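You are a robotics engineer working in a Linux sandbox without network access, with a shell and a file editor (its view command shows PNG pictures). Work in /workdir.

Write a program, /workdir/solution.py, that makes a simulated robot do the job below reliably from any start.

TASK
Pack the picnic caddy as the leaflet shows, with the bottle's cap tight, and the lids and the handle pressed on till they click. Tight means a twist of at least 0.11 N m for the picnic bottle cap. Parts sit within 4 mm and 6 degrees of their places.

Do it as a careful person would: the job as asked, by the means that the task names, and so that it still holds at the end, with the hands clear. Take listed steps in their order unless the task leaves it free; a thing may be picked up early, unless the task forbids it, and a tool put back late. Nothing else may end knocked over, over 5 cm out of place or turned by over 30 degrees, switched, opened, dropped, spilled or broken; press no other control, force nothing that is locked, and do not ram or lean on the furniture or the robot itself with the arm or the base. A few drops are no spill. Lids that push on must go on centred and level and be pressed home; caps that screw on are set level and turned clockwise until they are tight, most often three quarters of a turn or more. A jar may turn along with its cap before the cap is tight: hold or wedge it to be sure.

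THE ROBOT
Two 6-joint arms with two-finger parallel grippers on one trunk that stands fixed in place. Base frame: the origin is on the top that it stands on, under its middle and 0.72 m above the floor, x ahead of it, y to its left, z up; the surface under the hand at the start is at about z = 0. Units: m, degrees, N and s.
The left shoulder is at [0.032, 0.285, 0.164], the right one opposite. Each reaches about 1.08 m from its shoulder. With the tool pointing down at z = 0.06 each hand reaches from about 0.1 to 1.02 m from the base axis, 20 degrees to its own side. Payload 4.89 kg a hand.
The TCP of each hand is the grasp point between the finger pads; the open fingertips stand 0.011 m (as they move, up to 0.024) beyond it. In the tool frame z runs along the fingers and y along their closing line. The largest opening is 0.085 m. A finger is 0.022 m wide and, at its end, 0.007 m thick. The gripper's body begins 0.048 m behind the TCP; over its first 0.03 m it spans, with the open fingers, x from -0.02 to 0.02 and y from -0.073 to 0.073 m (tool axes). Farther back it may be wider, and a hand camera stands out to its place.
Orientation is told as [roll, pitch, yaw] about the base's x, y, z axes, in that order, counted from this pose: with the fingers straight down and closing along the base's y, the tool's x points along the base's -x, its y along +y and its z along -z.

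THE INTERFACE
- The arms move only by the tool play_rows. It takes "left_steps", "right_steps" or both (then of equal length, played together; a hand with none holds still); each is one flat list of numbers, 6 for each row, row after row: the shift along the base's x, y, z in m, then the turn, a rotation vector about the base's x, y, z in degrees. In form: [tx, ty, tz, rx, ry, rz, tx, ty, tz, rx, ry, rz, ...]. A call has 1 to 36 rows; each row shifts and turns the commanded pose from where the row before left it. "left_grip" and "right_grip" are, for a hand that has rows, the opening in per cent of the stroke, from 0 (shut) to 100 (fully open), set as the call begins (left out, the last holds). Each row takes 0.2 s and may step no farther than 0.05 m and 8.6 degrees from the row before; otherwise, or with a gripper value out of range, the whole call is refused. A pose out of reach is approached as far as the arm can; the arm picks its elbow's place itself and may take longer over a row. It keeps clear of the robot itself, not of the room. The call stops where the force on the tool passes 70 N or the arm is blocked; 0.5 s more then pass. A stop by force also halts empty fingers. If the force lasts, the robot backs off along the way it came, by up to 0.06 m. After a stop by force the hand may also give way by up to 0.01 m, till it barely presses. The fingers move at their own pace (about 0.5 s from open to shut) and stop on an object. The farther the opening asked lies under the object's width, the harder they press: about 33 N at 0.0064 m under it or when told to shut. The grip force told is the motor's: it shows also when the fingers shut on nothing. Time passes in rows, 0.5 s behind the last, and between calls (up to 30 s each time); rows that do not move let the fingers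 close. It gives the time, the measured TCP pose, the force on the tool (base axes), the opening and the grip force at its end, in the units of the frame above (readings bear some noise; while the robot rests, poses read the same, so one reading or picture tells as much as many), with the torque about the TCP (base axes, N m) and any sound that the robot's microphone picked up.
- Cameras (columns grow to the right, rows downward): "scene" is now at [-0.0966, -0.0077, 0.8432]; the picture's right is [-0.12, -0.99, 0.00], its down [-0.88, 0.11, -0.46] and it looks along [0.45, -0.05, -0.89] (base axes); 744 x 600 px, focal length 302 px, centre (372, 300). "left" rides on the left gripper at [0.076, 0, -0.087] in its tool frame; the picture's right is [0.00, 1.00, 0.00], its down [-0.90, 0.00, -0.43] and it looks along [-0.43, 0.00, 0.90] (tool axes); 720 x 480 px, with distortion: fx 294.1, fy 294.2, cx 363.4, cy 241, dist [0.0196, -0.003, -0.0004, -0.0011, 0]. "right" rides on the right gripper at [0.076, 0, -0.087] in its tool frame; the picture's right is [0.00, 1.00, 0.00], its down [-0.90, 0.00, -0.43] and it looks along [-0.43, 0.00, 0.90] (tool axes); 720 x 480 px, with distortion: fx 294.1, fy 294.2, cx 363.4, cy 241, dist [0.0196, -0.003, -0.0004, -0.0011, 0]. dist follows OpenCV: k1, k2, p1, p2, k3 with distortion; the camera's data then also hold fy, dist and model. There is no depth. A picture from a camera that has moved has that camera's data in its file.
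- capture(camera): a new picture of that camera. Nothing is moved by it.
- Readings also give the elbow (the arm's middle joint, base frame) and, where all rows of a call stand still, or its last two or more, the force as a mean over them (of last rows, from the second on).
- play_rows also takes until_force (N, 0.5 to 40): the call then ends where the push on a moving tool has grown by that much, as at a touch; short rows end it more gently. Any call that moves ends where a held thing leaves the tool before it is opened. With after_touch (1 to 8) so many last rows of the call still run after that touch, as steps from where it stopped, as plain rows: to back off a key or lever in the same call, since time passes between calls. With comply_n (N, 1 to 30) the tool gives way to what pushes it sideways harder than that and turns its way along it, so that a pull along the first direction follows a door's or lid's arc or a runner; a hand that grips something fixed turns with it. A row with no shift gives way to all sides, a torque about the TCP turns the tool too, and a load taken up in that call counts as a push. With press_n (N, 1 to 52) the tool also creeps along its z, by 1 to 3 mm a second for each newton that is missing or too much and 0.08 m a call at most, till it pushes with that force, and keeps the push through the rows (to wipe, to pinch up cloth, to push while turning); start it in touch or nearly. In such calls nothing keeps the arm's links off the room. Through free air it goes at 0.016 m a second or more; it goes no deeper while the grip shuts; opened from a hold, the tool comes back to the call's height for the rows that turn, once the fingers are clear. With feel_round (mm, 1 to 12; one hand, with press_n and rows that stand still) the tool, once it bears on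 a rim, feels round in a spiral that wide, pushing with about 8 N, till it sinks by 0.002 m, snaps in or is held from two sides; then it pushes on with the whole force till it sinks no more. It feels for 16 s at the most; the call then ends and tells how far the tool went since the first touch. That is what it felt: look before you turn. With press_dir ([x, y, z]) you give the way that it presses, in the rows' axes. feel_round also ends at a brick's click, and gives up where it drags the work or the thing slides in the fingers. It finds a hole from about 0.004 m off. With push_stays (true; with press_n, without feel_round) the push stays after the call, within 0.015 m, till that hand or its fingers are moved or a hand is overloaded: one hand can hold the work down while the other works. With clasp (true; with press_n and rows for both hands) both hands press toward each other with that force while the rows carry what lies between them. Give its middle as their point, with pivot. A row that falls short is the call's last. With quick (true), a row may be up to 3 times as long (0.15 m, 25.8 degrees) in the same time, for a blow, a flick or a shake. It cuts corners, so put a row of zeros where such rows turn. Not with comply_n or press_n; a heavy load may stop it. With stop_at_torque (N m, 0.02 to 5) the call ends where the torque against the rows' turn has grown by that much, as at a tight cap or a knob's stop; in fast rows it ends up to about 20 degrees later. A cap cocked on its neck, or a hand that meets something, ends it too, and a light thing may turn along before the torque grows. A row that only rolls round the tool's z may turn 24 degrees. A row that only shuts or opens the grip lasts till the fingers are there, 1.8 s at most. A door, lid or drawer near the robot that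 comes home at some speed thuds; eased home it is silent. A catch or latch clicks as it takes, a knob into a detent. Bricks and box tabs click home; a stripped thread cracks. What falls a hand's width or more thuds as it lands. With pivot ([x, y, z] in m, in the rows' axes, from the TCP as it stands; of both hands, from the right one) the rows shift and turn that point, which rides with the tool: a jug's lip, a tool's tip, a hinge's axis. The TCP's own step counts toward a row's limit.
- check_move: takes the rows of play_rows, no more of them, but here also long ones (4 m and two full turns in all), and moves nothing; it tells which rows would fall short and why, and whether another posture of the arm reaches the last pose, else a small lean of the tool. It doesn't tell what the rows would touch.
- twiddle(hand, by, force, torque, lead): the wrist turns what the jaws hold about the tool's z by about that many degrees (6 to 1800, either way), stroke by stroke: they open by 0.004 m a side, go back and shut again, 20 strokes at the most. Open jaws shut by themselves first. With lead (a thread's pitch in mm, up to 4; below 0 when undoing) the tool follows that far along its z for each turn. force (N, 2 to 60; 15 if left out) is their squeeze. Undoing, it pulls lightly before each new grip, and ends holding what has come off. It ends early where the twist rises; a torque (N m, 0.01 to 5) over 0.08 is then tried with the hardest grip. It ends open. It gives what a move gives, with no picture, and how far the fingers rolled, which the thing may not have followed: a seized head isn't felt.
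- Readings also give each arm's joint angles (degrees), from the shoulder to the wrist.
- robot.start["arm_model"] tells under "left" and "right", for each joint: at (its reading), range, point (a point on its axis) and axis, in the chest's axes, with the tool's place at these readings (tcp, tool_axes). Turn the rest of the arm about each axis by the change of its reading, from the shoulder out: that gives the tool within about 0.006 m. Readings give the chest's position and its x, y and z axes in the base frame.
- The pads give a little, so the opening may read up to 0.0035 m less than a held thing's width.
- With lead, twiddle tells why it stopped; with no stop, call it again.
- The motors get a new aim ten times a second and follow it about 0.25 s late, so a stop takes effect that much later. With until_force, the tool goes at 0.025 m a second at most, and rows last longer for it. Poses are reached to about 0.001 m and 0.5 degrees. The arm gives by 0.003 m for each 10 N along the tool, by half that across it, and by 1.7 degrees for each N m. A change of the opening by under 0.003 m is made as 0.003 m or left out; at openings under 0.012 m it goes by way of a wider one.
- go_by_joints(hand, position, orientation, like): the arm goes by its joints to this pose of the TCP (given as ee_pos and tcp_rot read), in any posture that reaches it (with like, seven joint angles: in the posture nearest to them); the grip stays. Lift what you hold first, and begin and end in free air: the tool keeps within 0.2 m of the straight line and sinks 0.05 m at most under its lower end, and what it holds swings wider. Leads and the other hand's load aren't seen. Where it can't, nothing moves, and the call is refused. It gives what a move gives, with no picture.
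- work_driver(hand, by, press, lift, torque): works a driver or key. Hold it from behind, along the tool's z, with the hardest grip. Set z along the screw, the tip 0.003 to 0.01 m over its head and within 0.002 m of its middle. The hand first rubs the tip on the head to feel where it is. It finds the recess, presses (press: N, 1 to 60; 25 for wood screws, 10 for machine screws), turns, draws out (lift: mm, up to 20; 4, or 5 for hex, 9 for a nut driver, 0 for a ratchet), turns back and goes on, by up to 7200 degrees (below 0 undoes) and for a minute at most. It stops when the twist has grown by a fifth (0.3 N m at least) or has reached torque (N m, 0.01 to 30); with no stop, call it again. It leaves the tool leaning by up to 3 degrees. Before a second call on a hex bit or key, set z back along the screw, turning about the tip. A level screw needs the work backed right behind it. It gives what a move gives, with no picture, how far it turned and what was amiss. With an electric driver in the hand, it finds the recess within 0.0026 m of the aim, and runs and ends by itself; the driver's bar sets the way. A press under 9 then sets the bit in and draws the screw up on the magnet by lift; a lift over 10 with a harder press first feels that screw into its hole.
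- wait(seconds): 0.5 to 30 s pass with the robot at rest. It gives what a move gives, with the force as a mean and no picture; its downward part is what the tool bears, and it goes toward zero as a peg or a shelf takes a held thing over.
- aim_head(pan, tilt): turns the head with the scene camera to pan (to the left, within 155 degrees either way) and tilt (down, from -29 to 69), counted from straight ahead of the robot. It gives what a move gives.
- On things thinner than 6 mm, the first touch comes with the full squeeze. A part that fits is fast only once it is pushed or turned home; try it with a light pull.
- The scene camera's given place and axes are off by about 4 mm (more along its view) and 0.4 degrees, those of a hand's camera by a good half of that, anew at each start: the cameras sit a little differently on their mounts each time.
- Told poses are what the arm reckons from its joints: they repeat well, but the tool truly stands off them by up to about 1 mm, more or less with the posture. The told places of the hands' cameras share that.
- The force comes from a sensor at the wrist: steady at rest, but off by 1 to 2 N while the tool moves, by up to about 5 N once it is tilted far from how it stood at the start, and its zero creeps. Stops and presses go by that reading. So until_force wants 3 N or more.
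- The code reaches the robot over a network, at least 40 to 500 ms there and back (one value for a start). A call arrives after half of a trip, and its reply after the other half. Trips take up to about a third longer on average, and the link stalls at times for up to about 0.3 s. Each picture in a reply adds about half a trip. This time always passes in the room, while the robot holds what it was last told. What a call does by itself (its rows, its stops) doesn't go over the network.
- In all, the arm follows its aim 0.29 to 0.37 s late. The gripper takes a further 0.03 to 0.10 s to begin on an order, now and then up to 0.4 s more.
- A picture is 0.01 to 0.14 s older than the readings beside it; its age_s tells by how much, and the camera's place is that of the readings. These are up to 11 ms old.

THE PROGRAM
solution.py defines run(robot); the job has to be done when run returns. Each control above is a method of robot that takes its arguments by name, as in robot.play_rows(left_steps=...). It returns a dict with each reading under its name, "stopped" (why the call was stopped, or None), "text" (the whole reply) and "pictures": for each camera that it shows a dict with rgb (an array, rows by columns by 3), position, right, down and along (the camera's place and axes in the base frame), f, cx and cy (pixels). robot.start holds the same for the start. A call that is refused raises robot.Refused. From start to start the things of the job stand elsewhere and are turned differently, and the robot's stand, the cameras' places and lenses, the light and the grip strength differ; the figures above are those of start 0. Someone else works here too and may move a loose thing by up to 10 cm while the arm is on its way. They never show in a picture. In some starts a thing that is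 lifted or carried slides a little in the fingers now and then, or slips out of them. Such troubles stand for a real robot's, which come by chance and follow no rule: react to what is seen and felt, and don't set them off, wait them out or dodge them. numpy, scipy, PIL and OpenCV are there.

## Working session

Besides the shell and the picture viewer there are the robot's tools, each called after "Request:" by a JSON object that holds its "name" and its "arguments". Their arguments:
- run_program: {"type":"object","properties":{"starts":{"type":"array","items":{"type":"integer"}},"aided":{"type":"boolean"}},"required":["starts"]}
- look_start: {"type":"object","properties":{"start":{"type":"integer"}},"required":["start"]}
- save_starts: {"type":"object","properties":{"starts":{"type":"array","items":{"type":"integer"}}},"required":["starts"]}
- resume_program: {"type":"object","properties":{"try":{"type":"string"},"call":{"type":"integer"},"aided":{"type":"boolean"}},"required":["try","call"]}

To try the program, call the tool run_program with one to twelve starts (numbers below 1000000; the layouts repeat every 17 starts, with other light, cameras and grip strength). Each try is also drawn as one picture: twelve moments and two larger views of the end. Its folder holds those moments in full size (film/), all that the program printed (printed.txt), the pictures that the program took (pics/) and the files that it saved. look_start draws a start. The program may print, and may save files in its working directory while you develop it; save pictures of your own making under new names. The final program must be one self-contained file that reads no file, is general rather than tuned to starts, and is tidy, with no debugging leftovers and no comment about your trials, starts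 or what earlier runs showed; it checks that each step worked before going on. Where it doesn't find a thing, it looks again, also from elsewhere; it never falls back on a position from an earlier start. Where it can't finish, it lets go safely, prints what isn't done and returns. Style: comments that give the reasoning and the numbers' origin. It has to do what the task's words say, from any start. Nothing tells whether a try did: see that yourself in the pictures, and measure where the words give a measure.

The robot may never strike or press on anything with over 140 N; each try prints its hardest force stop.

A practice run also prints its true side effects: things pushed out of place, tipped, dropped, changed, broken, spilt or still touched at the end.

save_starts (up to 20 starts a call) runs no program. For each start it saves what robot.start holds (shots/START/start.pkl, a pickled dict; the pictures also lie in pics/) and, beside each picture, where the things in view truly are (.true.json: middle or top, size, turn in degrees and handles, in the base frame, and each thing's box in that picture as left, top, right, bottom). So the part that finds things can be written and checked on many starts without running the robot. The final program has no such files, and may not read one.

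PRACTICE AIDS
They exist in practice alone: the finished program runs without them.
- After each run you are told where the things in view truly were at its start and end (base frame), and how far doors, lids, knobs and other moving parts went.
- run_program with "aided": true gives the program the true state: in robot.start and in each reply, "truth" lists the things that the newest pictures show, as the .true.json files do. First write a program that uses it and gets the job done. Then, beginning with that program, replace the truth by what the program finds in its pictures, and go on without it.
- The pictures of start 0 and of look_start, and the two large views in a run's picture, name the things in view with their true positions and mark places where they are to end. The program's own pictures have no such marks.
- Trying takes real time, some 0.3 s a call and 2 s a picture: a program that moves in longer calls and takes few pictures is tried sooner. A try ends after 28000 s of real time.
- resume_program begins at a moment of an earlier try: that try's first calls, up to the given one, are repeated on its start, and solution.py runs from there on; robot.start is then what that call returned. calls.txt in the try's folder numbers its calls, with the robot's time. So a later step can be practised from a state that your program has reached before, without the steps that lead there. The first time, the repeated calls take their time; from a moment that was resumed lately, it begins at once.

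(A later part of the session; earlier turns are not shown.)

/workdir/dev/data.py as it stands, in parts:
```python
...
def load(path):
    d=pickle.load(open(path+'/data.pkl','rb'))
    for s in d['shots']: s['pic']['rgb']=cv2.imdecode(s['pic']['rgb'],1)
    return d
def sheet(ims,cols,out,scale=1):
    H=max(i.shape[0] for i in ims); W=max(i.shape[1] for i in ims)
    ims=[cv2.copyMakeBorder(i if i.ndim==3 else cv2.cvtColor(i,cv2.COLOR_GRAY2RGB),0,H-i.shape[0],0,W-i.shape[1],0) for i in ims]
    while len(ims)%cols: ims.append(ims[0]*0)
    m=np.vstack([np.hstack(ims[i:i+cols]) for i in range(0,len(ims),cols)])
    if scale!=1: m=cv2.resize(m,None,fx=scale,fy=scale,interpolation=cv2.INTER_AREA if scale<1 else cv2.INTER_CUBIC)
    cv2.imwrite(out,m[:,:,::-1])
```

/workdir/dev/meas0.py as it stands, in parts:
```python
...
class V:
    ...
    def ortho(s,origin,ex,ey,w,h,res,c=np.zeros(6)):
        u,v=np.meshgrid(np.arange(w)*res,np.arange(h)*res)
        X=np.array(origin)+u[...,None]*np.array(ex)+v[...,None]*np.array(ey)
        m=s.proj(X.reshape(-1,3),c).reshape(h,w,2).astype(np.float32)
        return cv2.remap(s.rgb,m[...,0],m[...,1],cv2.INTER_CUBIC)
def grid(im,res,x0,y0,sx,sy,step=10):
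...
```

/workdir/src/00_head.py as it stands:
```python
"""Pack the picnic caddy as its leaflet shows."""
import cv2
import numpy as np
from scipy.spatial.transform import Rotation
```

```bash
cd /workdir && cat dev/collect0.py dev/look.py dev/data.py dev/meas0.py dev/col.py dev/run_survey.py
```

```text
import pickle
class Bot:
    def __init__(s,robot): s.r=robot; s.s=robot.start; s.shots=[]; s.truth={}; s.note(robot.start)
    def note(s,r):
        for t in r.get('truth',[]): s.truth[(t['name'],round(t['centre'][0],2),round(t['centre'][1],2))]=t
    def q(s,h): return np.delete(s.s[h+'_joint angles'],2)
    def pose(s,h): return frame(s.s[h+'_ee_pos'],Rotation.from_euler('xyz',s.s[h+'_tcp_rot'],degrees=True).as_matrix()@TOOL_DOWN)
    def rows(s,h,poses):
        cur=s.pose(h); out=[]
        for P in poses:
            out.append(np.r_[P[:3,3]-cur[:3,3],Rotation.from_matrix(P[:3,:3]@cur[:3,:3].T).as_rotvec(degrees=True)]); cur=P
        return np.array(out)
    def goq(s,goals,grip=None):
        n=1
        for h,q1 in goals.items():
            P,_=arm_chain(h,np.linspace(s.q(h),q1,50))
            r=s.rows(h,P[1:])
            n=max(n,int(np.ceil(max(np.linalg.norm(r[:,:3],axis=1).max()*49/0.042,np.linalg.norm(r[:,3:],axis=1).max()*49/7.5))))
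        R={h:s.rows(h,arm_chain(h,np.linspace(s.q(h),q1,n+1))[0][1:]) for h,q1 in goals.items()}
        for i in range(0,n,36):
            a={h+'_steps':[float(x) for x in r[i:i+36].ravel()] for h,r in R.items()}
            if grip is not None: a.update({h+'_grip':grip for h in R})
            s.s=s.r.play_rows(**a)
            if s.s['stopped'] or 'out of reach' in s.s['text']: print('STOP',s.s['stopped'],[l for l in s.s['text'].split('\n') if 'reach' in l])
    def goto(s,h,P,grip=None):
        q,ok=solve_joints(h,P)
        if not ok[0]: print('unreachable',h,P[:3,3],q); return False
        s.goq({h:q[0]},grip); return True
    def cap(s,c,tag=''):
        r=s.r.capture(camera=c); s.note(r)
        p=dict(r['pictures'][c]); p['rgb']=cv2.imencode('.png',p['rgb'])[1]
        s.shots.append(dict(cam=c,tag=tag,pic=p,state={k:v for k,v in s.s.items() if k not in('pictures','text','truth')},truth=r.get('truth')))
    def save(s): pickle.dump(dict(shots=s.shots,truth=list(s.truth.values())),open('data.pkl','wb'))
def posture(q1,rho,z,q6):
    P=frame([0.06+rho,-0.42+0.134,z],TOOL_DOWN)
    q=solve_joints('right',P)[0][0]; q[0]=q1; q[5]=q6; return q
def cam_pose(eye,target,roll=0):
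    """tool pose whose camera is at eye and has target ~8 deg above the picture's middle; roll 0 = camera below the tool"""
    eye=np.array(eye,float); d=unit(np.array(target)-eye)
    r=np.cross(UP,d); r=unit(r) if np.linalg.norm(r)>1e-3 else np.array([0,1.,0])
    dn=np.cross(d,r)
    C=np.stack([r,dn,d],1)@rot_z(roll)@Rotation.from_euler('x',-10,degrees=True).as_matrix()
    CT=np.array([[0,1,0],[-0.903,0,-0.43],[-0.43,0,0.903]]).T
    R=Rotation.from_matrix(C@CT.T).as_matrix()
    return frame(eye-R@[0.076,0,-0.087],R)
import pickle,cv2,numpy as np,glob
def load(path):
    d=pickle.load(open(path+'/data.pkl','rb'))
    for s in d['shots']: s['pic']['rgb']=cv2.imdecode(s['pic']['rgb'],1)
    return d
def sheet(ims,cols,out,scale=1):
    H=max(i.shape[0] for i in ims); W=max(i.shape[1] for i in ims)
    ims=[cv2.copyMakeBorder(i if i.ndim==3 else cv2.cvtColor(i,cv2.COLOR_GRAY2RGB),0,H-i.shape[0],0,W-i.shape[1],0) for i in ims]
    while len(ims)%cols: ims.append(ims[0]*0)
    m=np.vstack([np.hstack(ims[i:i+cols]) for i in range(0,len(ims),cols)])
    if scale!=1: m=cv2.resize(m,None,fx=scale,fy=scale,interpolation=cv2.INTER_AREA if scale<1 else cv2.INTER_CUBIC)
    cv2.imwrite(out,m[:,:,::-1])
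import sys; sys.path.insert(0,'/workdir/dev')
exec(open('/workdir/src/00_head.py').read()); exec(open('/workdir/src/10_kin.py').read())
from data import *
from scipy.optimize import least_squares
class V:
    def __init__(s,p):
        s.p=p; s.rgb=p['rgb']; U,_,Vt=np.linalg.svd(np.stack([p['right'],p['down'],p['along']],1)); s.T=frame(p['position'],U@Vt)
        s.K=np.array([[p['f'],0,p['cx']],[0,p.get('fy',p['f']),p['cy']],[0,0,1]]); s.d=np.array(p.get('dist',np.zeros(5)),float)
    def pose(s,c): return s.T@frame(np.array(c[:3])/1000,Rotation.from_rotvec(c[3:6],degrees=True).as_matrix())
    def proj(s,X,c=np.zeros(6)):
        Xc=apply(np.linalg.inv(s.pose(c)),X)
        return cv2.projectPoints(Xc.reshape(-1,1,3),np.zeros(3),np.zeros(3),s.K,s.d)[0].reshape(-1,2)
    def ortho(s,origin,ex,ey,w,h,res,c=np.zeros(6)):
        u,v=np.meshgrid(np.arange(w)*res,np.arange(h)*res)
        X=np.array(origin)+u[...,None]*np.array(ex)+v[...,None]*np.array(ey)
        m=s.proj(X.reshape(-1,3),c).reshape(h,w,2).astype(np.float32)
        return cv2.remap(s.rgb,m[...,0],m[...,1],cv2.INTER_CUBIC)
def grid(im,res,x0,y0,sx,sy,step=10):
    im=im.copy(); h,w=im.shape[:2]; r=res*1000
    o=im.copy()
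    for i in range(-600,900,step):
        u=int(round((i-x0)/r*sx))
        if 0<=u<w: cv2.line(o,(u,0),(u,h),(0,255,255),1); cv2.putText(im,str(i),(u+1,10),0,0.3,(255,255,0),1) if i%(2*step)==0 else 0
        v=int(round((i-y0)/r*sy))
        if 0<=v<h: cv2.line(o,(0,v),(w,v),(0,255,255),1); cv2.putText(im,str(i),(0,v-1),0,0.3,(255,255,0),1)
    return cv2.addWeighted(im,0.8,o,0.2,0)
def circ(cx,cy,r,n=48):
    a=np.arange(n)*2*np.pi/n; N=np.stack([np.cos(a),np.sin(a)],1); return np.array([cx,cy])+r*N,N
def rect(cx,cy,hx,hy,nx,ny,f=0.9):
    P=[];N=[]
    for s in(-1,1):
        for t in np.linspace(-f,f,nx): P.append([cx+t*hx,cy+s*hy]); N.append([0,s])
        for t in np.linspace(-f,f,ny): P.append([cx+s*hx,cy+t*hy]); N.append([s,0])
    return np.array(P),np.array(N,float)
def caddy(g):
    P,N=rect(0,0,g[0],g[1],30,20); P=[P];N=[N]
    for i in range(5):
        p,n=circ(*g[2+3*i:5+3*i]); P.append(p);N.append(-n)
    for i in range(3):
        p,n=rect(*g[17+4*i:21+4*i],8,3,0.6); P.append(p);N.append(-n)
    P=np.vstack(P)/1000;N=np.vstack(N)
    return np.c_[P,np.full(len(P),0.036)],np.c_[N,np.zeros(len(P))]
def measure(v,X,N,c,k):
    p=v.proj(X,c); t=v.proj(X+1e-4*np.cross(N,UP),c)-p; n=unit(np.c_[-t[:,1],t[:,0]])
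    n*=np.sign(((v.proj(X+1e-4*N,c)-p)*n).sum(1))[:,None]
    F=v.rgb[...,0].astype(np.float32)-v.rgb[...,2]
    s=np.arange(-k-1,k+1.01,0.25); m=(p[:,None]+s[None,:,None]*n[:,None]).astype(np.float32)
    pr=cv2.remap(F,m[...,0],m[...,1],cv2.INTER_CUBIC)
    pr=cv2.GaussianBlur(pr,(0,1),2)
    g=pr[:,:-4]-pr[:,4:]; s=s[2:-2]; i=np.clip(g.argmax(1),1,len(s)-2); a=np.arange(len(p))
    l,m0,r=g[a,i-1],g[a,i],g[a,i+1]; off=s[i]+0.25*np.clip(0.5*(l-r)/np.minimum(l-2*m0+r,-1e-6),-1,1)
    ok=(m0>5)&(p[:,0]>5)&(p[:,0]<715)&(p[:,1]>5)&(p[:,1]<275)
    return p+off[:,None]*n,n,ok
if __name__=='__main__':
    S=load('../runs/007_start1')['shots']; S2=load('../runs/005_start1')['shots']
    views=[V(s['pic']) for s in S[:4]]+[V(s['pic']) for s in S2 if s['cam']=='right' and s['tag']=='survey'][:5]
    x=np.r_[409,-218,-178,np.zeros(6),120,80, -76,-48,22.5, 0,-48,25.5, 76,-48,28.5, -82,46,29.5, 82,46,25.5, 0,0,16,4.5, -22,52,7,3.5, 22,52,7,3.5]
    def world(x):
        X,N=caddy(x[9:]); T=frame([x[0]/1000,x[1]/1000,0],rot_z(x[2])); return apply(T,X),N@T[:3,:3].T
    for k in (8,6,4,3,2,2):
        X,N=world(x); M=[measure(v,X,N,x[3:9],k) for v in views]
        def res(x):
            X,_=world(x)
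            return np.concatenate([((v.proj(X,x[3:9])-m)*n).sum(1)[ok] for v,(m,n,ok) in zip(views,M)]+[(x[9:11]-[120,80])*20])
        r=least_squares(res,x,loss='cauchy',f_scale=0.3); x=r.x
    np.set_printoptions(precision=2,suppress=True,linewidth=150)
    print(x[:9],x[9:11],'\n',x[11:26].reshape(5,3),'\n',x[26:].reshape(3,4),np.median(np.abs(r.fun)),len(r.fun))
    X,_=world(x)
    for v,(m,n,ok) in zip(views,M):
        e=((v.proj(X,x[3:9])-m)*n).sum(1)[ok]; A=np.linalg.lstsq(n[ok][abs(e)<1.5],e[abs(e)<1.5],rcond=None)[0]; print(ok.sum(),A,np.median(abs(e)))
    np.save('/tmp/c_right1.npy',x[3:9])
from meas0 import *
import collections
def balance(rgb):
    s=rgb[::4,::4].reshape(-1,3).astype(np.float32)+1
    m=(s.min(1)>55)&(s.max(1)/s.min(1)<1.35)&(s.max(1)<240)
    return np.median(s[m],0)
C=collections.defaultdict(list)
for r in sorted(glob.glob('../runs/00[56]*')):
    d=load(r)
    for s in d['shots']:
        if s['tag']!='survey' or s['cam']=='scene': continue
        v=V(s['pic']); w=balance(v.rgb); im=cv2.GaussianBlur(v.rgb.astype(np.float32),(0,0),0.8)+1
        def add(n,X):
            X=np.array(X)
            if (X-v.T[:3,3])@v.T[:3,2]<0.05: return
            p=v.proj(X[None])[0]
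            if 20<p[0]<700 and 5<p[1]<270: C[n].append(im[int(p[1]+.5),int(p[0]+.5)]/w)
        for t in s['truth']:
            n=t['name']; c=np.array(t['centre']); top=np.r_[c[:2],t['foot_top_z'][1]]; e=unit(np.r_[v.T[:2,3]-c[:2],0])
            if 'box' not in t: continue
            if 'lid' in n: add('lid',top)
            if 'cap' in n: add('cap',top)
            if 'beaker' in n: add('beaker',c+e*0.027+[0,0,0.012]); add('table',c*[1,1,0]+e*0.06)
            if n.endswith('tub'): add('tub',c+e*0.024)
            if n=='picnic bottle': add('bottle',c)
            if 'gift' in n: add('box',c)
            if 'fork' in n: add('fork',c)
            if 'spoon' in n: add('spoon',c+[0,0,0.048]); add('wood',[c[0],c[1]-0.026,0.029])
            if 'handle' in n: add('handle',c)
            if 'caddy'==n[-5:]: add('caddy',top+rot_z(t['yaw'])@[0.04,0.01,0]); add('well',top+rot_z(t['yaw'])@[0.08,0.04,0])
            if 'leaflet' in n: add('leaflet',c*[1,1,0]+rot_z(t['yaw'])@[-0.17,-0.085,0.03])
np.set_printoptions(precision=2,suppress=True)
for n,v in C.items():
    v=np.array(v); q=lambda x:np.percentile(x,[3,15,50,85,97])
    print(f'{n:8s}{len(v):4d} R/G',q(np.log(v[:,0]/v[:,1])),'G/B',q(np.log(v[:,1]/v[:,2])),'G',q(v[:,1]))
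def run(robot):
    b=Bot(robot)
    for c in ('scene','left','right'):
        p=dict(robot.start['pictures'][c]); p['rgb']=cv2.imencode('.png',p['rgb'])[1]
        b.shots.append(dict(cam=c,tag='start',pic=p,state={k:v for k,v in b.s.items() if k not in('pictures','text','truth')},truth=None))
    up={}
    for h in HANDS:
        P=b.pose(h); P[2,3]=0.37; up[h]=solve_joints(h,P)[0][0]
    b.goq(up)
    b.goq({h:posture(b.q(h)[0],0.36,0.37,b.q(h)[5]) for h in HANDS})
    for q6,q5,pitch in ((-150,90,0),(-60,90,0),(0,90,0),(70,90,0),(150,90,0),(90,115,0)):
        g=posture(2,0.36,0.37,q6); g[4]=q5
        b.goq({h:g for h in HANDS})
        for h in HANDS: b.cap(h,'survey')
    b.cap('scene','survey')
    b.save()
```

```bash
cd /workdir/dev && sed -i "/if 'box' not in t/d" col.py && python col.py; python - <<'E'
from data import *
d=load('../runs/006_start13')
for t in d['truth']: print(t)
E
```

```text
tub      268 R/G [-0.03 -0.02 -0.    0.02  0.04] G/B [-0.05 -0.03 -0.02 -0.    0.03] G [0.39 0.49 0.66 0.74 0.85]
beaker   181 R/G [0.01 0.03 0.06 0.1  0.16] G/B [0.05 0.08 0.11 0.16 0.18] G [0.64 0.73 0.87 1.16 1.35]
table    208 R/G [-0.08 -0.01  0.    0.02  0.08] G/B [-0.03 -0.02 -0.01  0.    0.68] G [0.52 0.86 1.   1.07 1.11]
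lid      236 R/G [-0.3  -0.29 -0.26 -0.15 -0.1 ] G/B [0.24 0.38 0.71 0.84 0.91] G [0.61 0.87 0.96 1.13 1.31]
caddy     84 R/G [0.44 0.51 0.66 0.71 0.72] G/B [0.23 0.33 0.64 0.79 0.88] G [0.76 0.79 0.86 1.03 1.16]
well      81 R/G [0.37 0.58 0.76 1.25 1.51] G/B [0.09 0.27 0.62 1.49 1.98] G [0.07 0.12 0.32 0.48 0.58]
fork      66 R/G [-0.19 -0.16 -0.13 -0.05  0.  ] G/B [0.12 0.35 0.48 0.59 0.63] G [0.47 0.49 0.55 0.64 0.73]
spoon     62 R/G [0.11 0.21 0.25 0.28 0.33] G/B [0.14 0.69 1.08 1.21 1.27] G [0.66 0.69 0.76 0.84 1.01]
wood      73 R/G [0.2  0.22 0.25 0.27 0.29] G/B [0.23 0.26 0.29 0.33 0.34] G [0.75 0.95 1.03 1.08 1.15]
cap       68 R/G [0.01 0.05 0.06 0.08 0.08] G/B [0.07 0.1  0.13 0.15 0.17] G [0.84 1.2  1.51 1.65 1.78]
handle    85 R/G [0.42 0.49 0.59 0.68 0.74] G/B [0.21 0.33 0.44 0.63 0.79] G [0.39 0.43 0.61 0.82 0.92]
bottle    65 R/G [-0.44 -0.28 -0.25 -0.21 -0.16] G/B [0.67 0.72 0.85 0.9  1.12] G [0.06 0.46 0.74 0.87 0.93]
leaflet   75 R/G [0.02 0.03 0.04 0.06 0.08] G/B [-0.01  0.02  0.04  0.06  0.06] G [1.17 1.38 1.52 1.62 1.68]
box       11 R/G [-0.27 -0.27 -0.26 -0.25 -0.25] G/B [0.71 0.71 0.74 0.75 0.79] G [0.59 0.61 0.66 0.74 0.79]
{'name': 'picnic caddy', 'centre': [0.361, 0.029, 0.018], 'size': [0.24, 0.16, 0.036], 'yaw': 179.0, 'tilt': 0, 'foot_top_z': [0.0, 0.036]}
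{'name': 'small picnic tub', 'centre': [0.237, -0.1, 0.025], 'size': [0.042, 0.042, 0.05], 'yaw': 21.0, 'tilt': 0, 'foot_top_z': [0.0, 0.05]}
{'name': 'medium picnic tub', 'centre': [0.134, 0.08, 0.03], 'size': [0.048, 0.048, 0.06], 'yaw': -110.0, 'tilt': 0, 'foot_top_z': [0.0, 0.06]}
{'name': 'large picnic tub', 'centre': [0.302, 0.384, 0.035], 'size': [0.054, 0.054, 0.07], 'yaw': -107.0, 'tilt': 0, 'foot_top_z': [0.0, 0.07]}
{'name': 'picnic bottle', 'centre': [0.518, -0.215, 0.027], 'size': [0.056, 0.056, 0.166], 'yaw': 70.0, 'tilt': 90, 'foot_top_z': [-0.005, 0.06]}
{'name': 'picnic beaker', 'centre': [0.494, -0.135, 0.034], 'size': [0.054, 0.054, 0.068], 'yaw': 166.0, 'tilt': 0, 'foot_top_z': [0.0, 0.068]}
{'name': 'picnic beaker', 'centre': [0.346, 0.161, 0.034], 'size': [0.054, 0.054, 0.068], 'yaw': 172.0, 'tilt': 0, 'foot_top_z': [0.0, 0.068]}
{'name': 'picnic fork', 'centre': [0.232, -0.406, 0.074], 'size': [0.024, 0.005, 0.137], 'yaw': -90.0, 'tilt': 2, 'foot_top_z': [0.005, 0.142]}
{'name': 'picnic spoon', 'centre': [0.228, -0.354, 0.073], 'size': [0.028, 0.006, 0.136], 'yaw': -90.0, 'tilt': 2, 'foot_top_z': [0.005, 0.141]}
{'name': 'small tub lid', 'centre': [0.28, 0.257, 0.007], 'size': [0.049, 0.049, 0.013], 'yaw': -105.0, 'tilt': 0, 'foot_top_z': [0.0, 0.013]}
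{'name': 'medium tub lid', 'centre': [0.53, -0.079, 0.007], 'size': [0.055, 0.055, 0.013], 'yaw': -90.0, 'tilt': 0, 'foot_top_z': [0.0, 0.013]}
{'name': 'large tub lid', 'centre': [0.183, 0.334, 0.007], 'size': [0.061, 0.061, 0.013], 'yaw': 16.0, 'tilt': 0, 'foot_top_z': [0.0, 0.013]}
{'name': 'picnic bottle cap', 'centre': [0.454, -0.304, 0.011], 'size': [0.041, 0.041, 0.021], 'yaw': 84.0, 'tilt': 0, 'foot_top_z': [0.0, 0.021]}
{'name': 'caddy handle', 'centre': [0.37, -0.4, 0.108], 'size': [0.101, 0.024, 0.203], 'yaw': -90.0, 'tilt': 0, 'foot_top_z': [0.006, 0.209]}
{'name': 'leaflet', 'centre': [0.622, 0.244, 0.133], 'size': [0.42, 0.193, 0.265], 'yaw': -86.0, 'tilt': 0, 'foot_top_z': [0.0, 0.265]}
{'name': 'picnic gift box', 'centre': [0.66, -0.55, 0.105], 'size': [0.25, 0.17, 0.21], 'yaw': -86.0, 'tilt': 0, 'foot_top_z': [0.0, 0.21]}
```

View /workdir/start0/pics/000_scene.png

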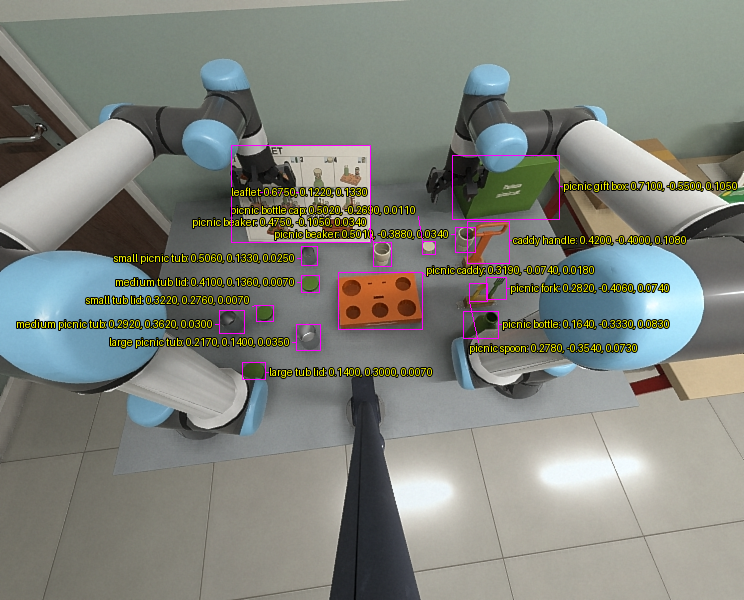

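```bash
cd /workdir/dev && python - <<'E'
from data import *
d=load('../runs/006_start13')
S=[s for s in d['shots'] if s['tag']=='survey']
sheet([s['pic']['rgb'][:330] for s in S[:12]],2,'/tmp/a.png',0.9)
d=load('../runs/007_start1')
sheet([d['shots'][i]['pic']['rgb'] for i in (0,4,6,8,10,12)],2,'/tmp/b.png',1)
E
```

```text
(no output)
```

View /tmp/a.png

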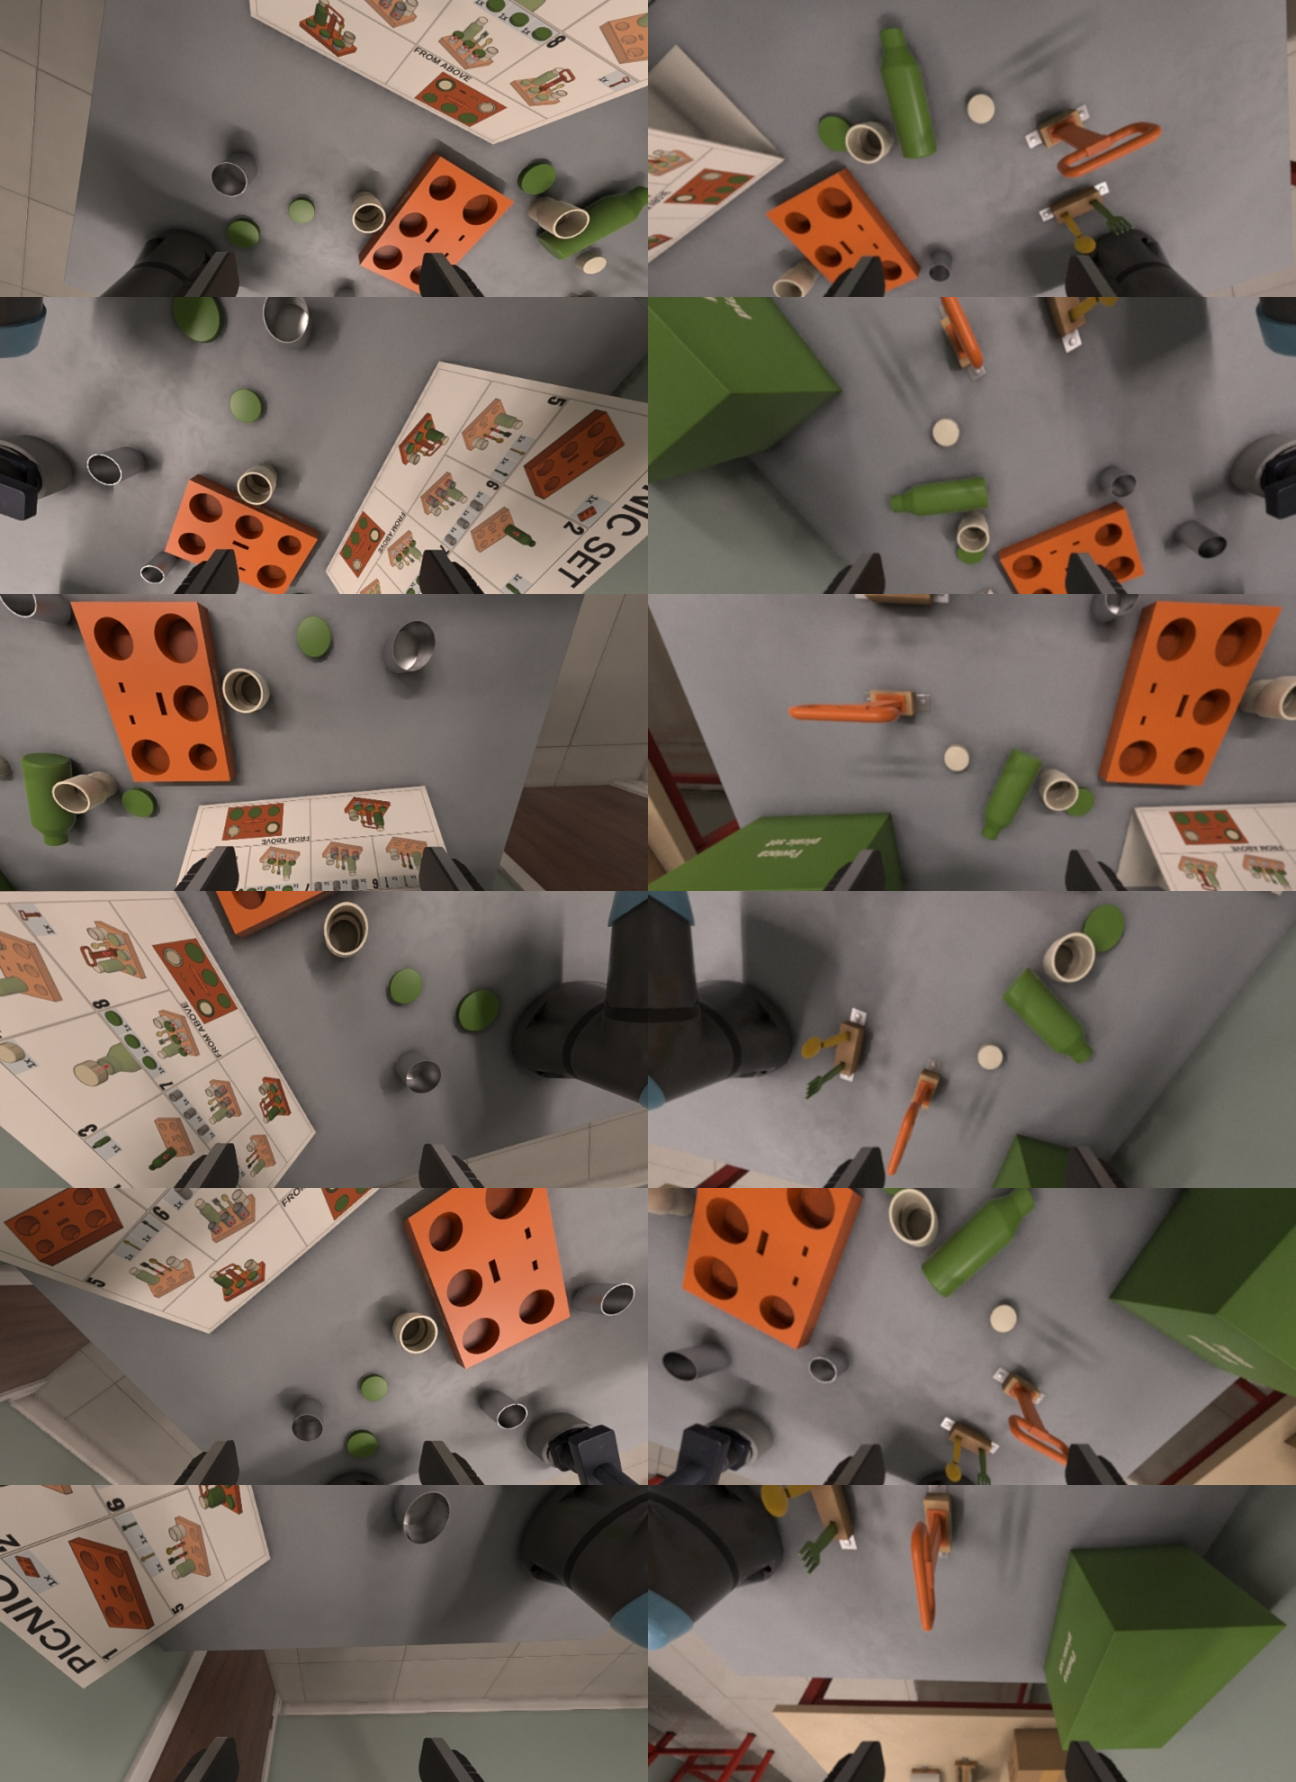

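View /tmp/b.png

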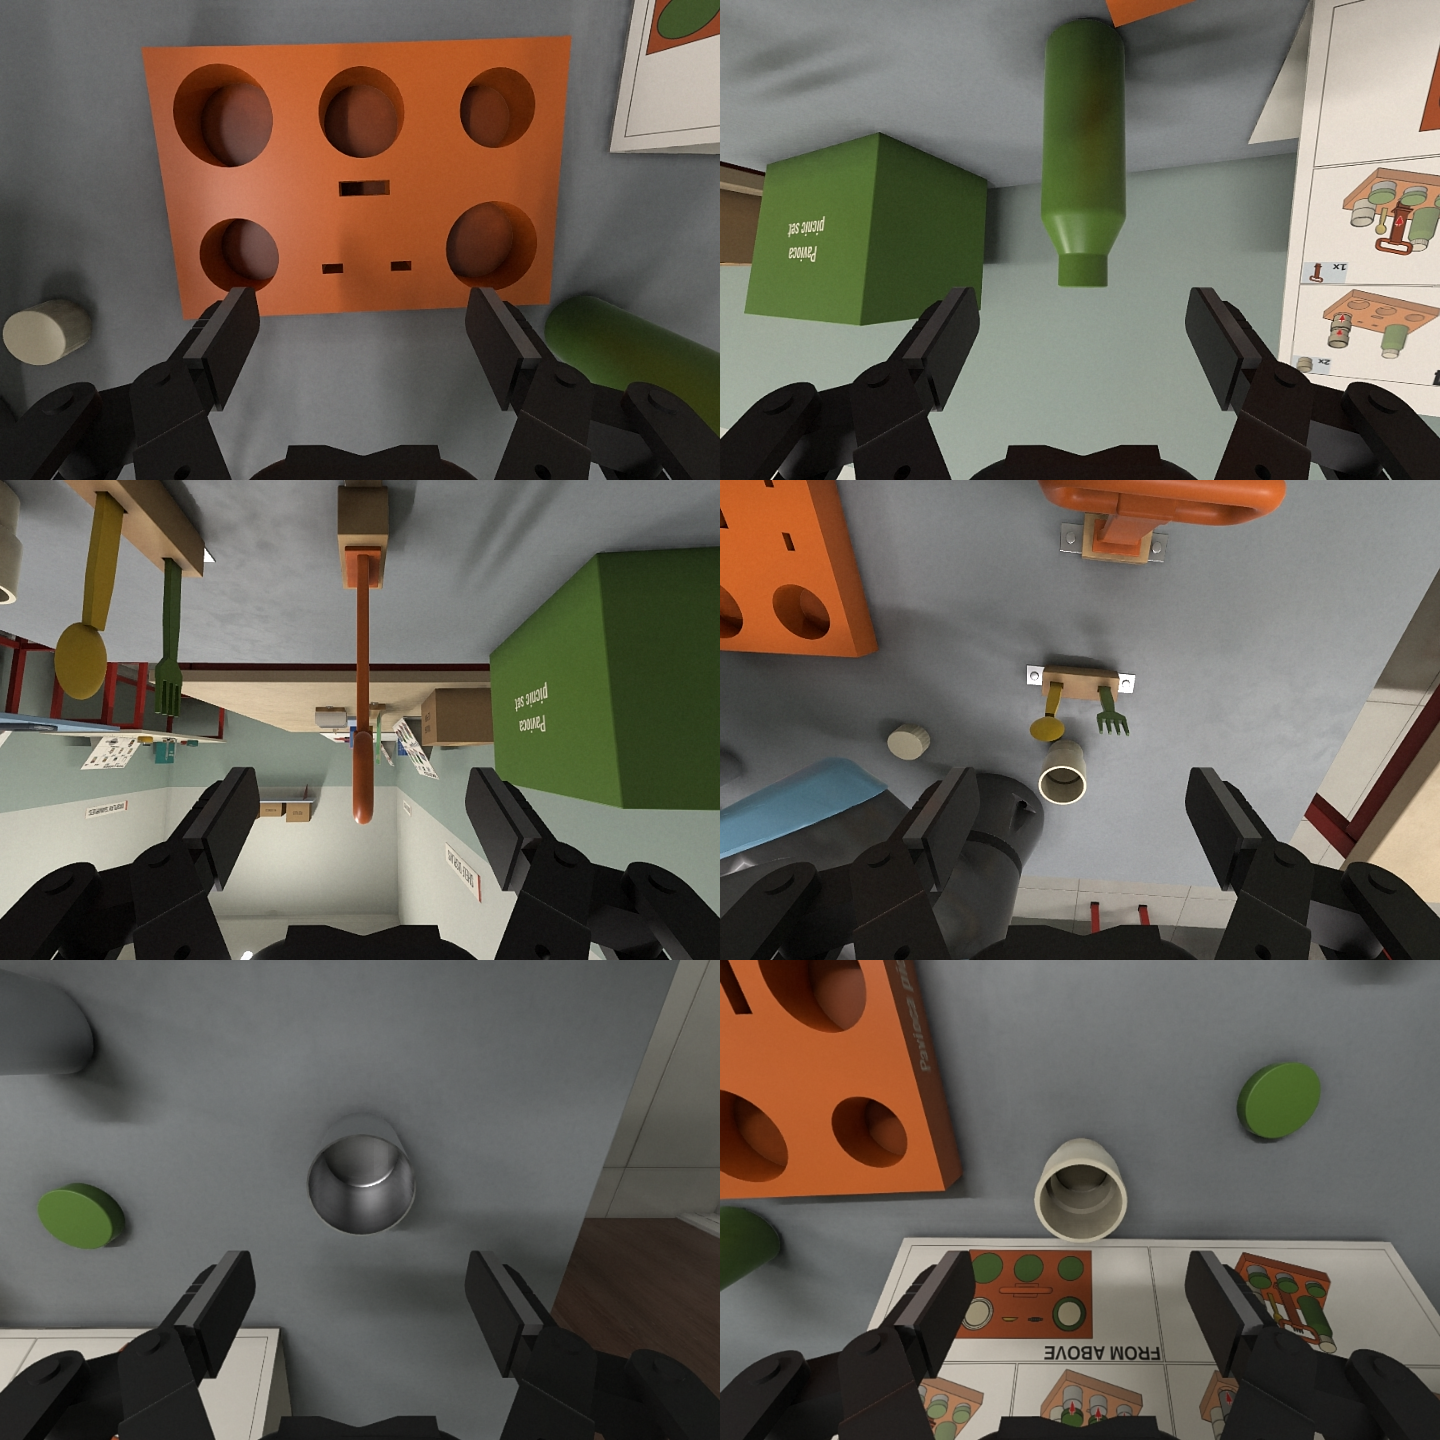

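```bash
cd /workdir/dev && cat > layouts.py <<'E'
import pickle,glob,json,numpy as np
from data import load
RUNS={i:(f'/workdir/runs/005_start{i}' if 1<=i<=9 else f'/workdir/runs/006_start{ {0:17,12:29}.get(i,i)}') for i in range(17)}
KIND={'picnic caddy':'caddy','small picnic tub':'small tub','medium picnic tub':'medium tub','large picnic tub':'large tub','picnic bottle':'bottle','picnic beaker':'beaker','picnic fork':'fork','picnic spoon':'spoon','small tub lid':'small lid','medium tub lid':'medium lid','large tub lid':'large lid','picnic bottle cap':'cap','caddy handle':'handle','leaflet':'leaflet','picnic gift box':'box'}
def truth(i):
    d=pickle.load(open(RUNS[i]+'/data.pkl','rb'))
    return [dict(t,kind=KIND[t['name']]) for t in d['truth']]
if __name__=='__main__':
    import cv2
    from data import sheet
    ims=[]
    for i in range(17):
        im=np.full((330,520,3),255,np.uint8); f=lambda p:(int(260-p[1]*340),int(290-p[0]*340))
        for y in(-.42,.42): cv2.circle(im,f((.06,y)),int(.075*340),(0,0,0),1); cv2.circle(im,f((.06,y)),int(.218*340),(200,200,200),1)
        cv2.circle(im,f((0,0)),17,(0,0,0),1)
        T=truth(i)
        for t in T:
            k=t['kind'];c=np.array(t['centre'][:2]);s=t['size']
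            col={'caddy':(255,120,0),'bottle':(0,120,0),'beaker':(200,170,100),'cap':(200,0,200),'handle':(255,0,0)}.get(k,(0,200,0) if 'lid' in k else (90,90,90))
            if k in('caddy','leaflet','box','fork','spoon','handle') or t['tilt']>45:
                a=np.radians(t['yaw']);R=np.array([[np.cos(a),-np.sin(a)],[np.sin(a),np.cos(a)]])
                if t['tilt']>45: s=[.166,.056];R=np.eye(2)
                P=[c+R@(np.array(s[:2])/2*q) for q in((1,1),(1,-1),(-1,-1),(-1,1))]
                cv2.polylines(im,[np.array([f(p) for p in P])],True,col,1)
                if k=='caddy': cv2.circle(im,f(c+R@[-.08,.04]),9,(0,120,0),1)
            else: cv2.circle(im,f(c),int(s[0]*170),col,-1)
        cv2.putText(im,f'{i} n={len(T)}',(5,20),0,.6,(0,0,255),2); ims.append(im)
    sheet(ims,3,'/tmp/lay.png')
E
python layouts.py; python - <<'E'
import sys; sys.path.insert(0,'/workdir/dev')
from layouts import *
for i in range(17):
    T=truth(i)
    print(i,' '.join(f"{t['kind']}({t['centre'][0]:.3f},{t['centre'][1]:.3f},{t['yaw']:.0f})" for t in T if t['kind'] in('caddy','leaflet','box','handle','spoon')), [t['kind'] for t in T if t['tilt']>5])
E
```

```text
0 caddy(0.319,-0.074,-92) spoon(0.278,-0.354,-90) handle(0.420,-0.400,-90) leaflet(0.675,0.122,-97) box(0.710,-0.550,-86) []
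1 caddy(0.409,-0.218,-178) spoon(0.278,-0.504,-90) handle(0.420,-0.550,-90) leaflet(0.681,0.017,-91) box(0.710,-0.700,-86) []
2 caddy(0.370,0.005,176) spoon(0.278,-0.354,-90) handle(0.420,-0.400,-90) leaflet(0.670,0.256,-91) box(0.710,-0.550,-86) []
3 caddy(0.319,-0.044,10) spoon(0.278,-0.404,-90) handle(0.420,-0.450,-90) leaflet(0.668,0.211,-92) box(0.710,-0.600,-86) []
4 caddy(0.395,0.264,-6) spoon(0.278,-0.104,-90) handle(0.420,-0.150,-90) leaflet(0.664,0.384,-86) box(0.710,-0.300,-86) []
5 caddy(0.365,-0.232,-87) handle(0.420,-0.550,-90) leaflet(0.663,0.043,-82) box(0.710,-0.700,-86) spoon(0.278,-0.504,-90) []
6 caddy(0.466,-0.039,89) spoon(0.278,-0.304,-90) handle(0.420,-0.350,-90) leaflet(0.666,0.318,-92) box(0.710,-0.500,-86) []
7 caddy(0.316,-0.027,175) spoon(0.278,-0.304,-90) handle(0.420,-0.350,-90) leaflet(0.679,0.253,-94) box(0.710,-0.500,-86) []Traceback (most recent call last):
  File "/workdir/dev/layouts.py", line 16, in <module>
    T=truth(i)
  File "/workdir/dev/layouts.py", line 7, in truth
    return [dict(t,kind=KIND[t['name']]) for t in d['truth']]
                        ~~~~^^^^^^^^^^^
KeyError: 'tumbler shipping case'
Traceback (most recent call last):
  File "<stdin>", line 4, in <module>
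  File "/workdir/dev/layouts.py", line 7, in truth
    return [dict(t,kind=KIND[t['name']]) for t in d['truth']]
                        ~~~~^^^^^^^^^^^
KeyError: 'tumbler shipping case'
```

View /tmp/lay.png

```text
The path /tmp/lay.png does not exist. Please provide a valid path.
```

```bash
cd /workdir/dev && sed -i "s/for t in d\['truth'\]\]/for t in d['truth'] if t['name'] in KIND]/" layouts.py && python layouts.py; python - <<'E'
import sys; sys.path.insert(0,'/workdir/dev')
from layouts import *
for i in range(8,17):
    T=truth(i)
    print(i,' '.join(f"{t['kind']}({t['centre'][0]:.3f},{t['centre'][1]:.3f},{t['yaw']:.0f})" for t in T if t['kind'] in('caddy','leaflet','box','handle','spoon')), [t['kind'] for t in T if t['tilt']>5])
for i in range(17):
    d=pickle.load(open(RUNS[i]+'/data.pkl','rb'))
    for t in d['truth']:
        if t['name'] not in KIND: print(i,t['name'],t['centre'],t['size'])
E
```

```text
8 caddy(0.278,-0.110,-179) handle(0.420,-0.400,-90) leaflet(0.667,0.264,-92) box(0.710,-0.550,-86) spoon(0.278,-0.354,-90) []
9 caddy(0.287,0.027,-2) spoon(0.278,-0.304,-90) handle(0.420,-0.350,-90) leaflet(0.687,0.227,-95) box(0.710,-0.500,-86) []
10 caddy(0.358,-0.075,-92) spoon(0.278,-0.404,-90) handle(0.420,-0.450,-90) leaflet(0.703,0.165,-94) box(0.710,-0.600,-86) []
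11 caddy(0.355,-0.070,-16) spoon(0.228,-0.354,-90) handle(0.370,-0.400,-90) leaflet(0.636,0.225,-93) box(0.660,-0.550,-86) []
12 caddy(0.437,-0.225,89) spoon(0.278,-0.504,-90) handle(0.420,-0.550,-90) leaflet(0.671,0.072,-81) []
13 caddy(0.361,0.029,179) spoon(0.228,-0.354,-90) handle(0.370,-0.400,-90) leaflet(0.622,0.244,-86) box(0.660,-0.550,-86) ['bottle']
14 caddy(0.324,-0.241,160) box(0.710,-0.700,-86) leaflet(0.679,0.087,-91) spoon(0.278,-0.504,-90) handle(0.420,-0.550,-90) []
15 caddy(0.289,-0.136,130) spoon(0.278,-0.354,-90) handle(0.420,-0.400,-90) leaflet(0.685,0.234,-89) box(0.710,-0.550,-86) []
16 caddy(0.281,-0.241,146) handle(0.370,-0.450,-90) leaflet(0.648,0.132,-87) box(0.660,-0.600,-86) spoon(0.228,-0.404,-90) []
8 tumbler shipping case [0.7, -1.04, 0.068] [0.24, 0.18, 0.135]
```

View /tmp/lay.png

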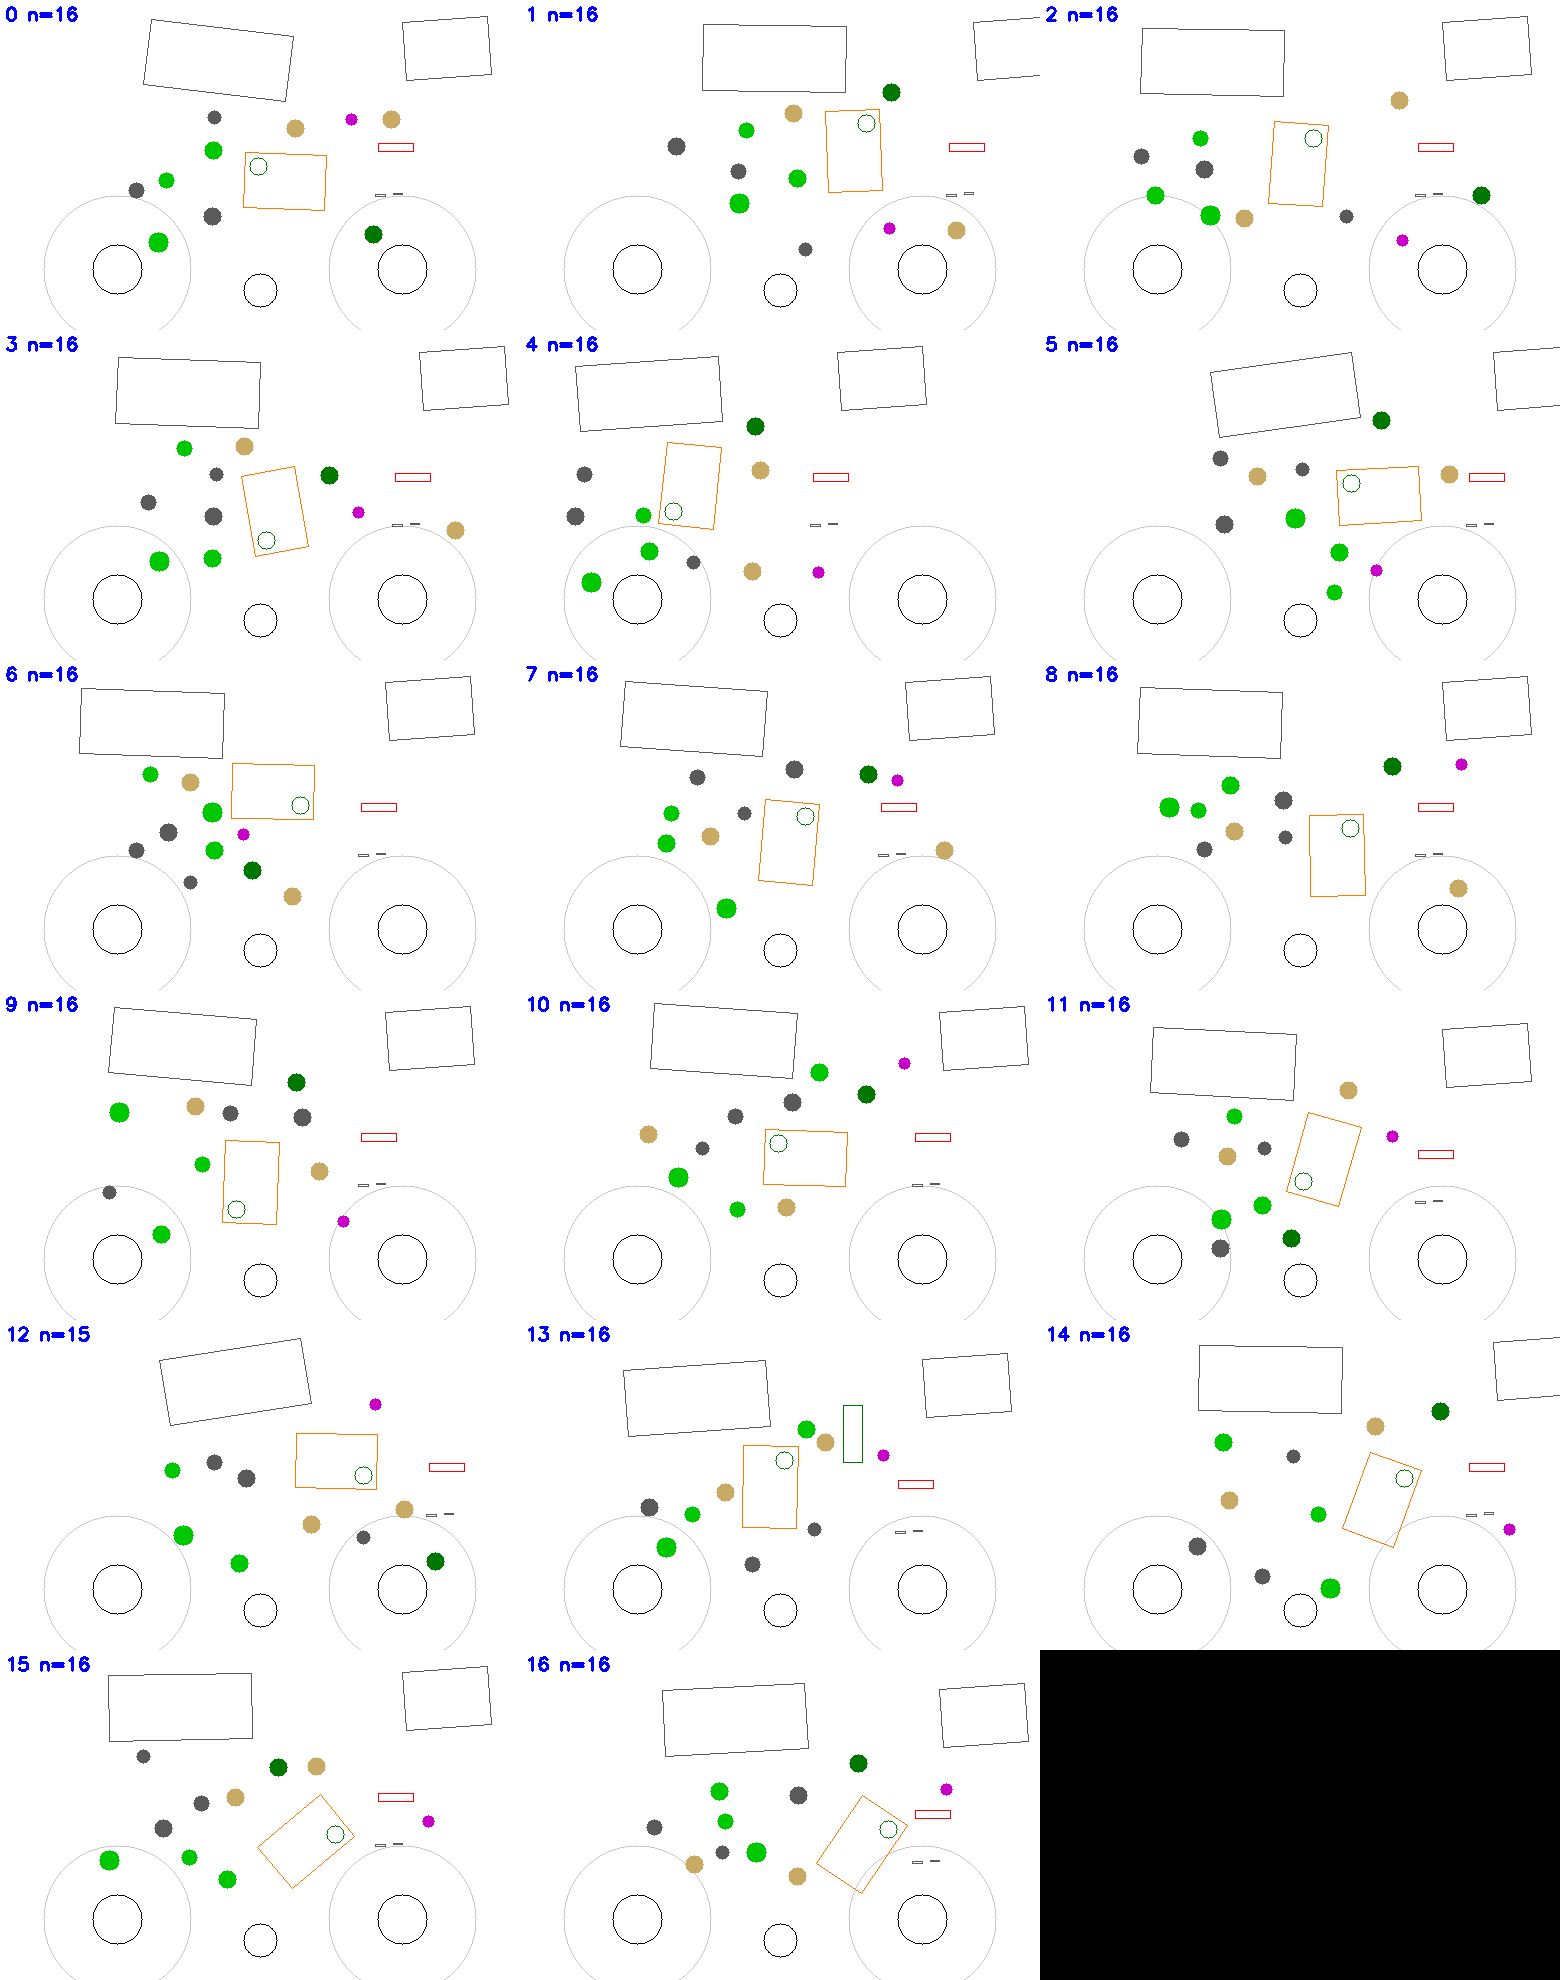

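```bash
cd /workdir/dev && python - <<'E'
from meas0 import *
S=load('../runs/007_start1')['shots']; c=np.load('/tmp/c_right1.npy')
ims=[]
for i in range(14,len(S)): print(i,S[i]['cam'],S[i]['tag'],np.round(S[i]['pic']['position'],2),np.round(S[i]['pic']['along'],2))
v=V(S[14]['pic']); res=0.001
a=grid(v.ortho([-0.25,0,0.9],[1,0,0],[0,0,-1],450,950,res,c),res,-250,900,1,-1,50)
sheet([a,v.rgb],2,'/tmp/a.png')
E
```

```text
14 left post [0.3  0.2  0.25] [-0.83 -0.56  0.03]
15 right grip [ 0.36 -0.16  0.36] [0.55 0.82 0.18]
16 left self [0.54 0.11 0.39] [-0.23 -0.36 -0.9 ]
17 right grip [ 0.36 -0.16  0.36] [0.55 0.82 0.18]
18 left self [0.44 0.09 0.39] [ 0.36 -0.24 -0.9 ]
19 right grip [ 0.36 -0.16  0.36] [0.55 0.82 0.18]
20 left self [ 0.46 -0.01  0.39] [ 0.24  0.35 -0.9 ]
21 right grip [ 0.36 -0.16  0.36] [0.55 0.82 0.18]
22 left self [ 0.46 -0.01  0.39] [ 0.24  0.35 -0.9 ]
23 right grip [ 0.36 -0.16  0.36] [0.55 0.82 0.18]
24 left self [ 0.46 -0.01  0.39] [ 0.24  0.35 -0.9 ]
```

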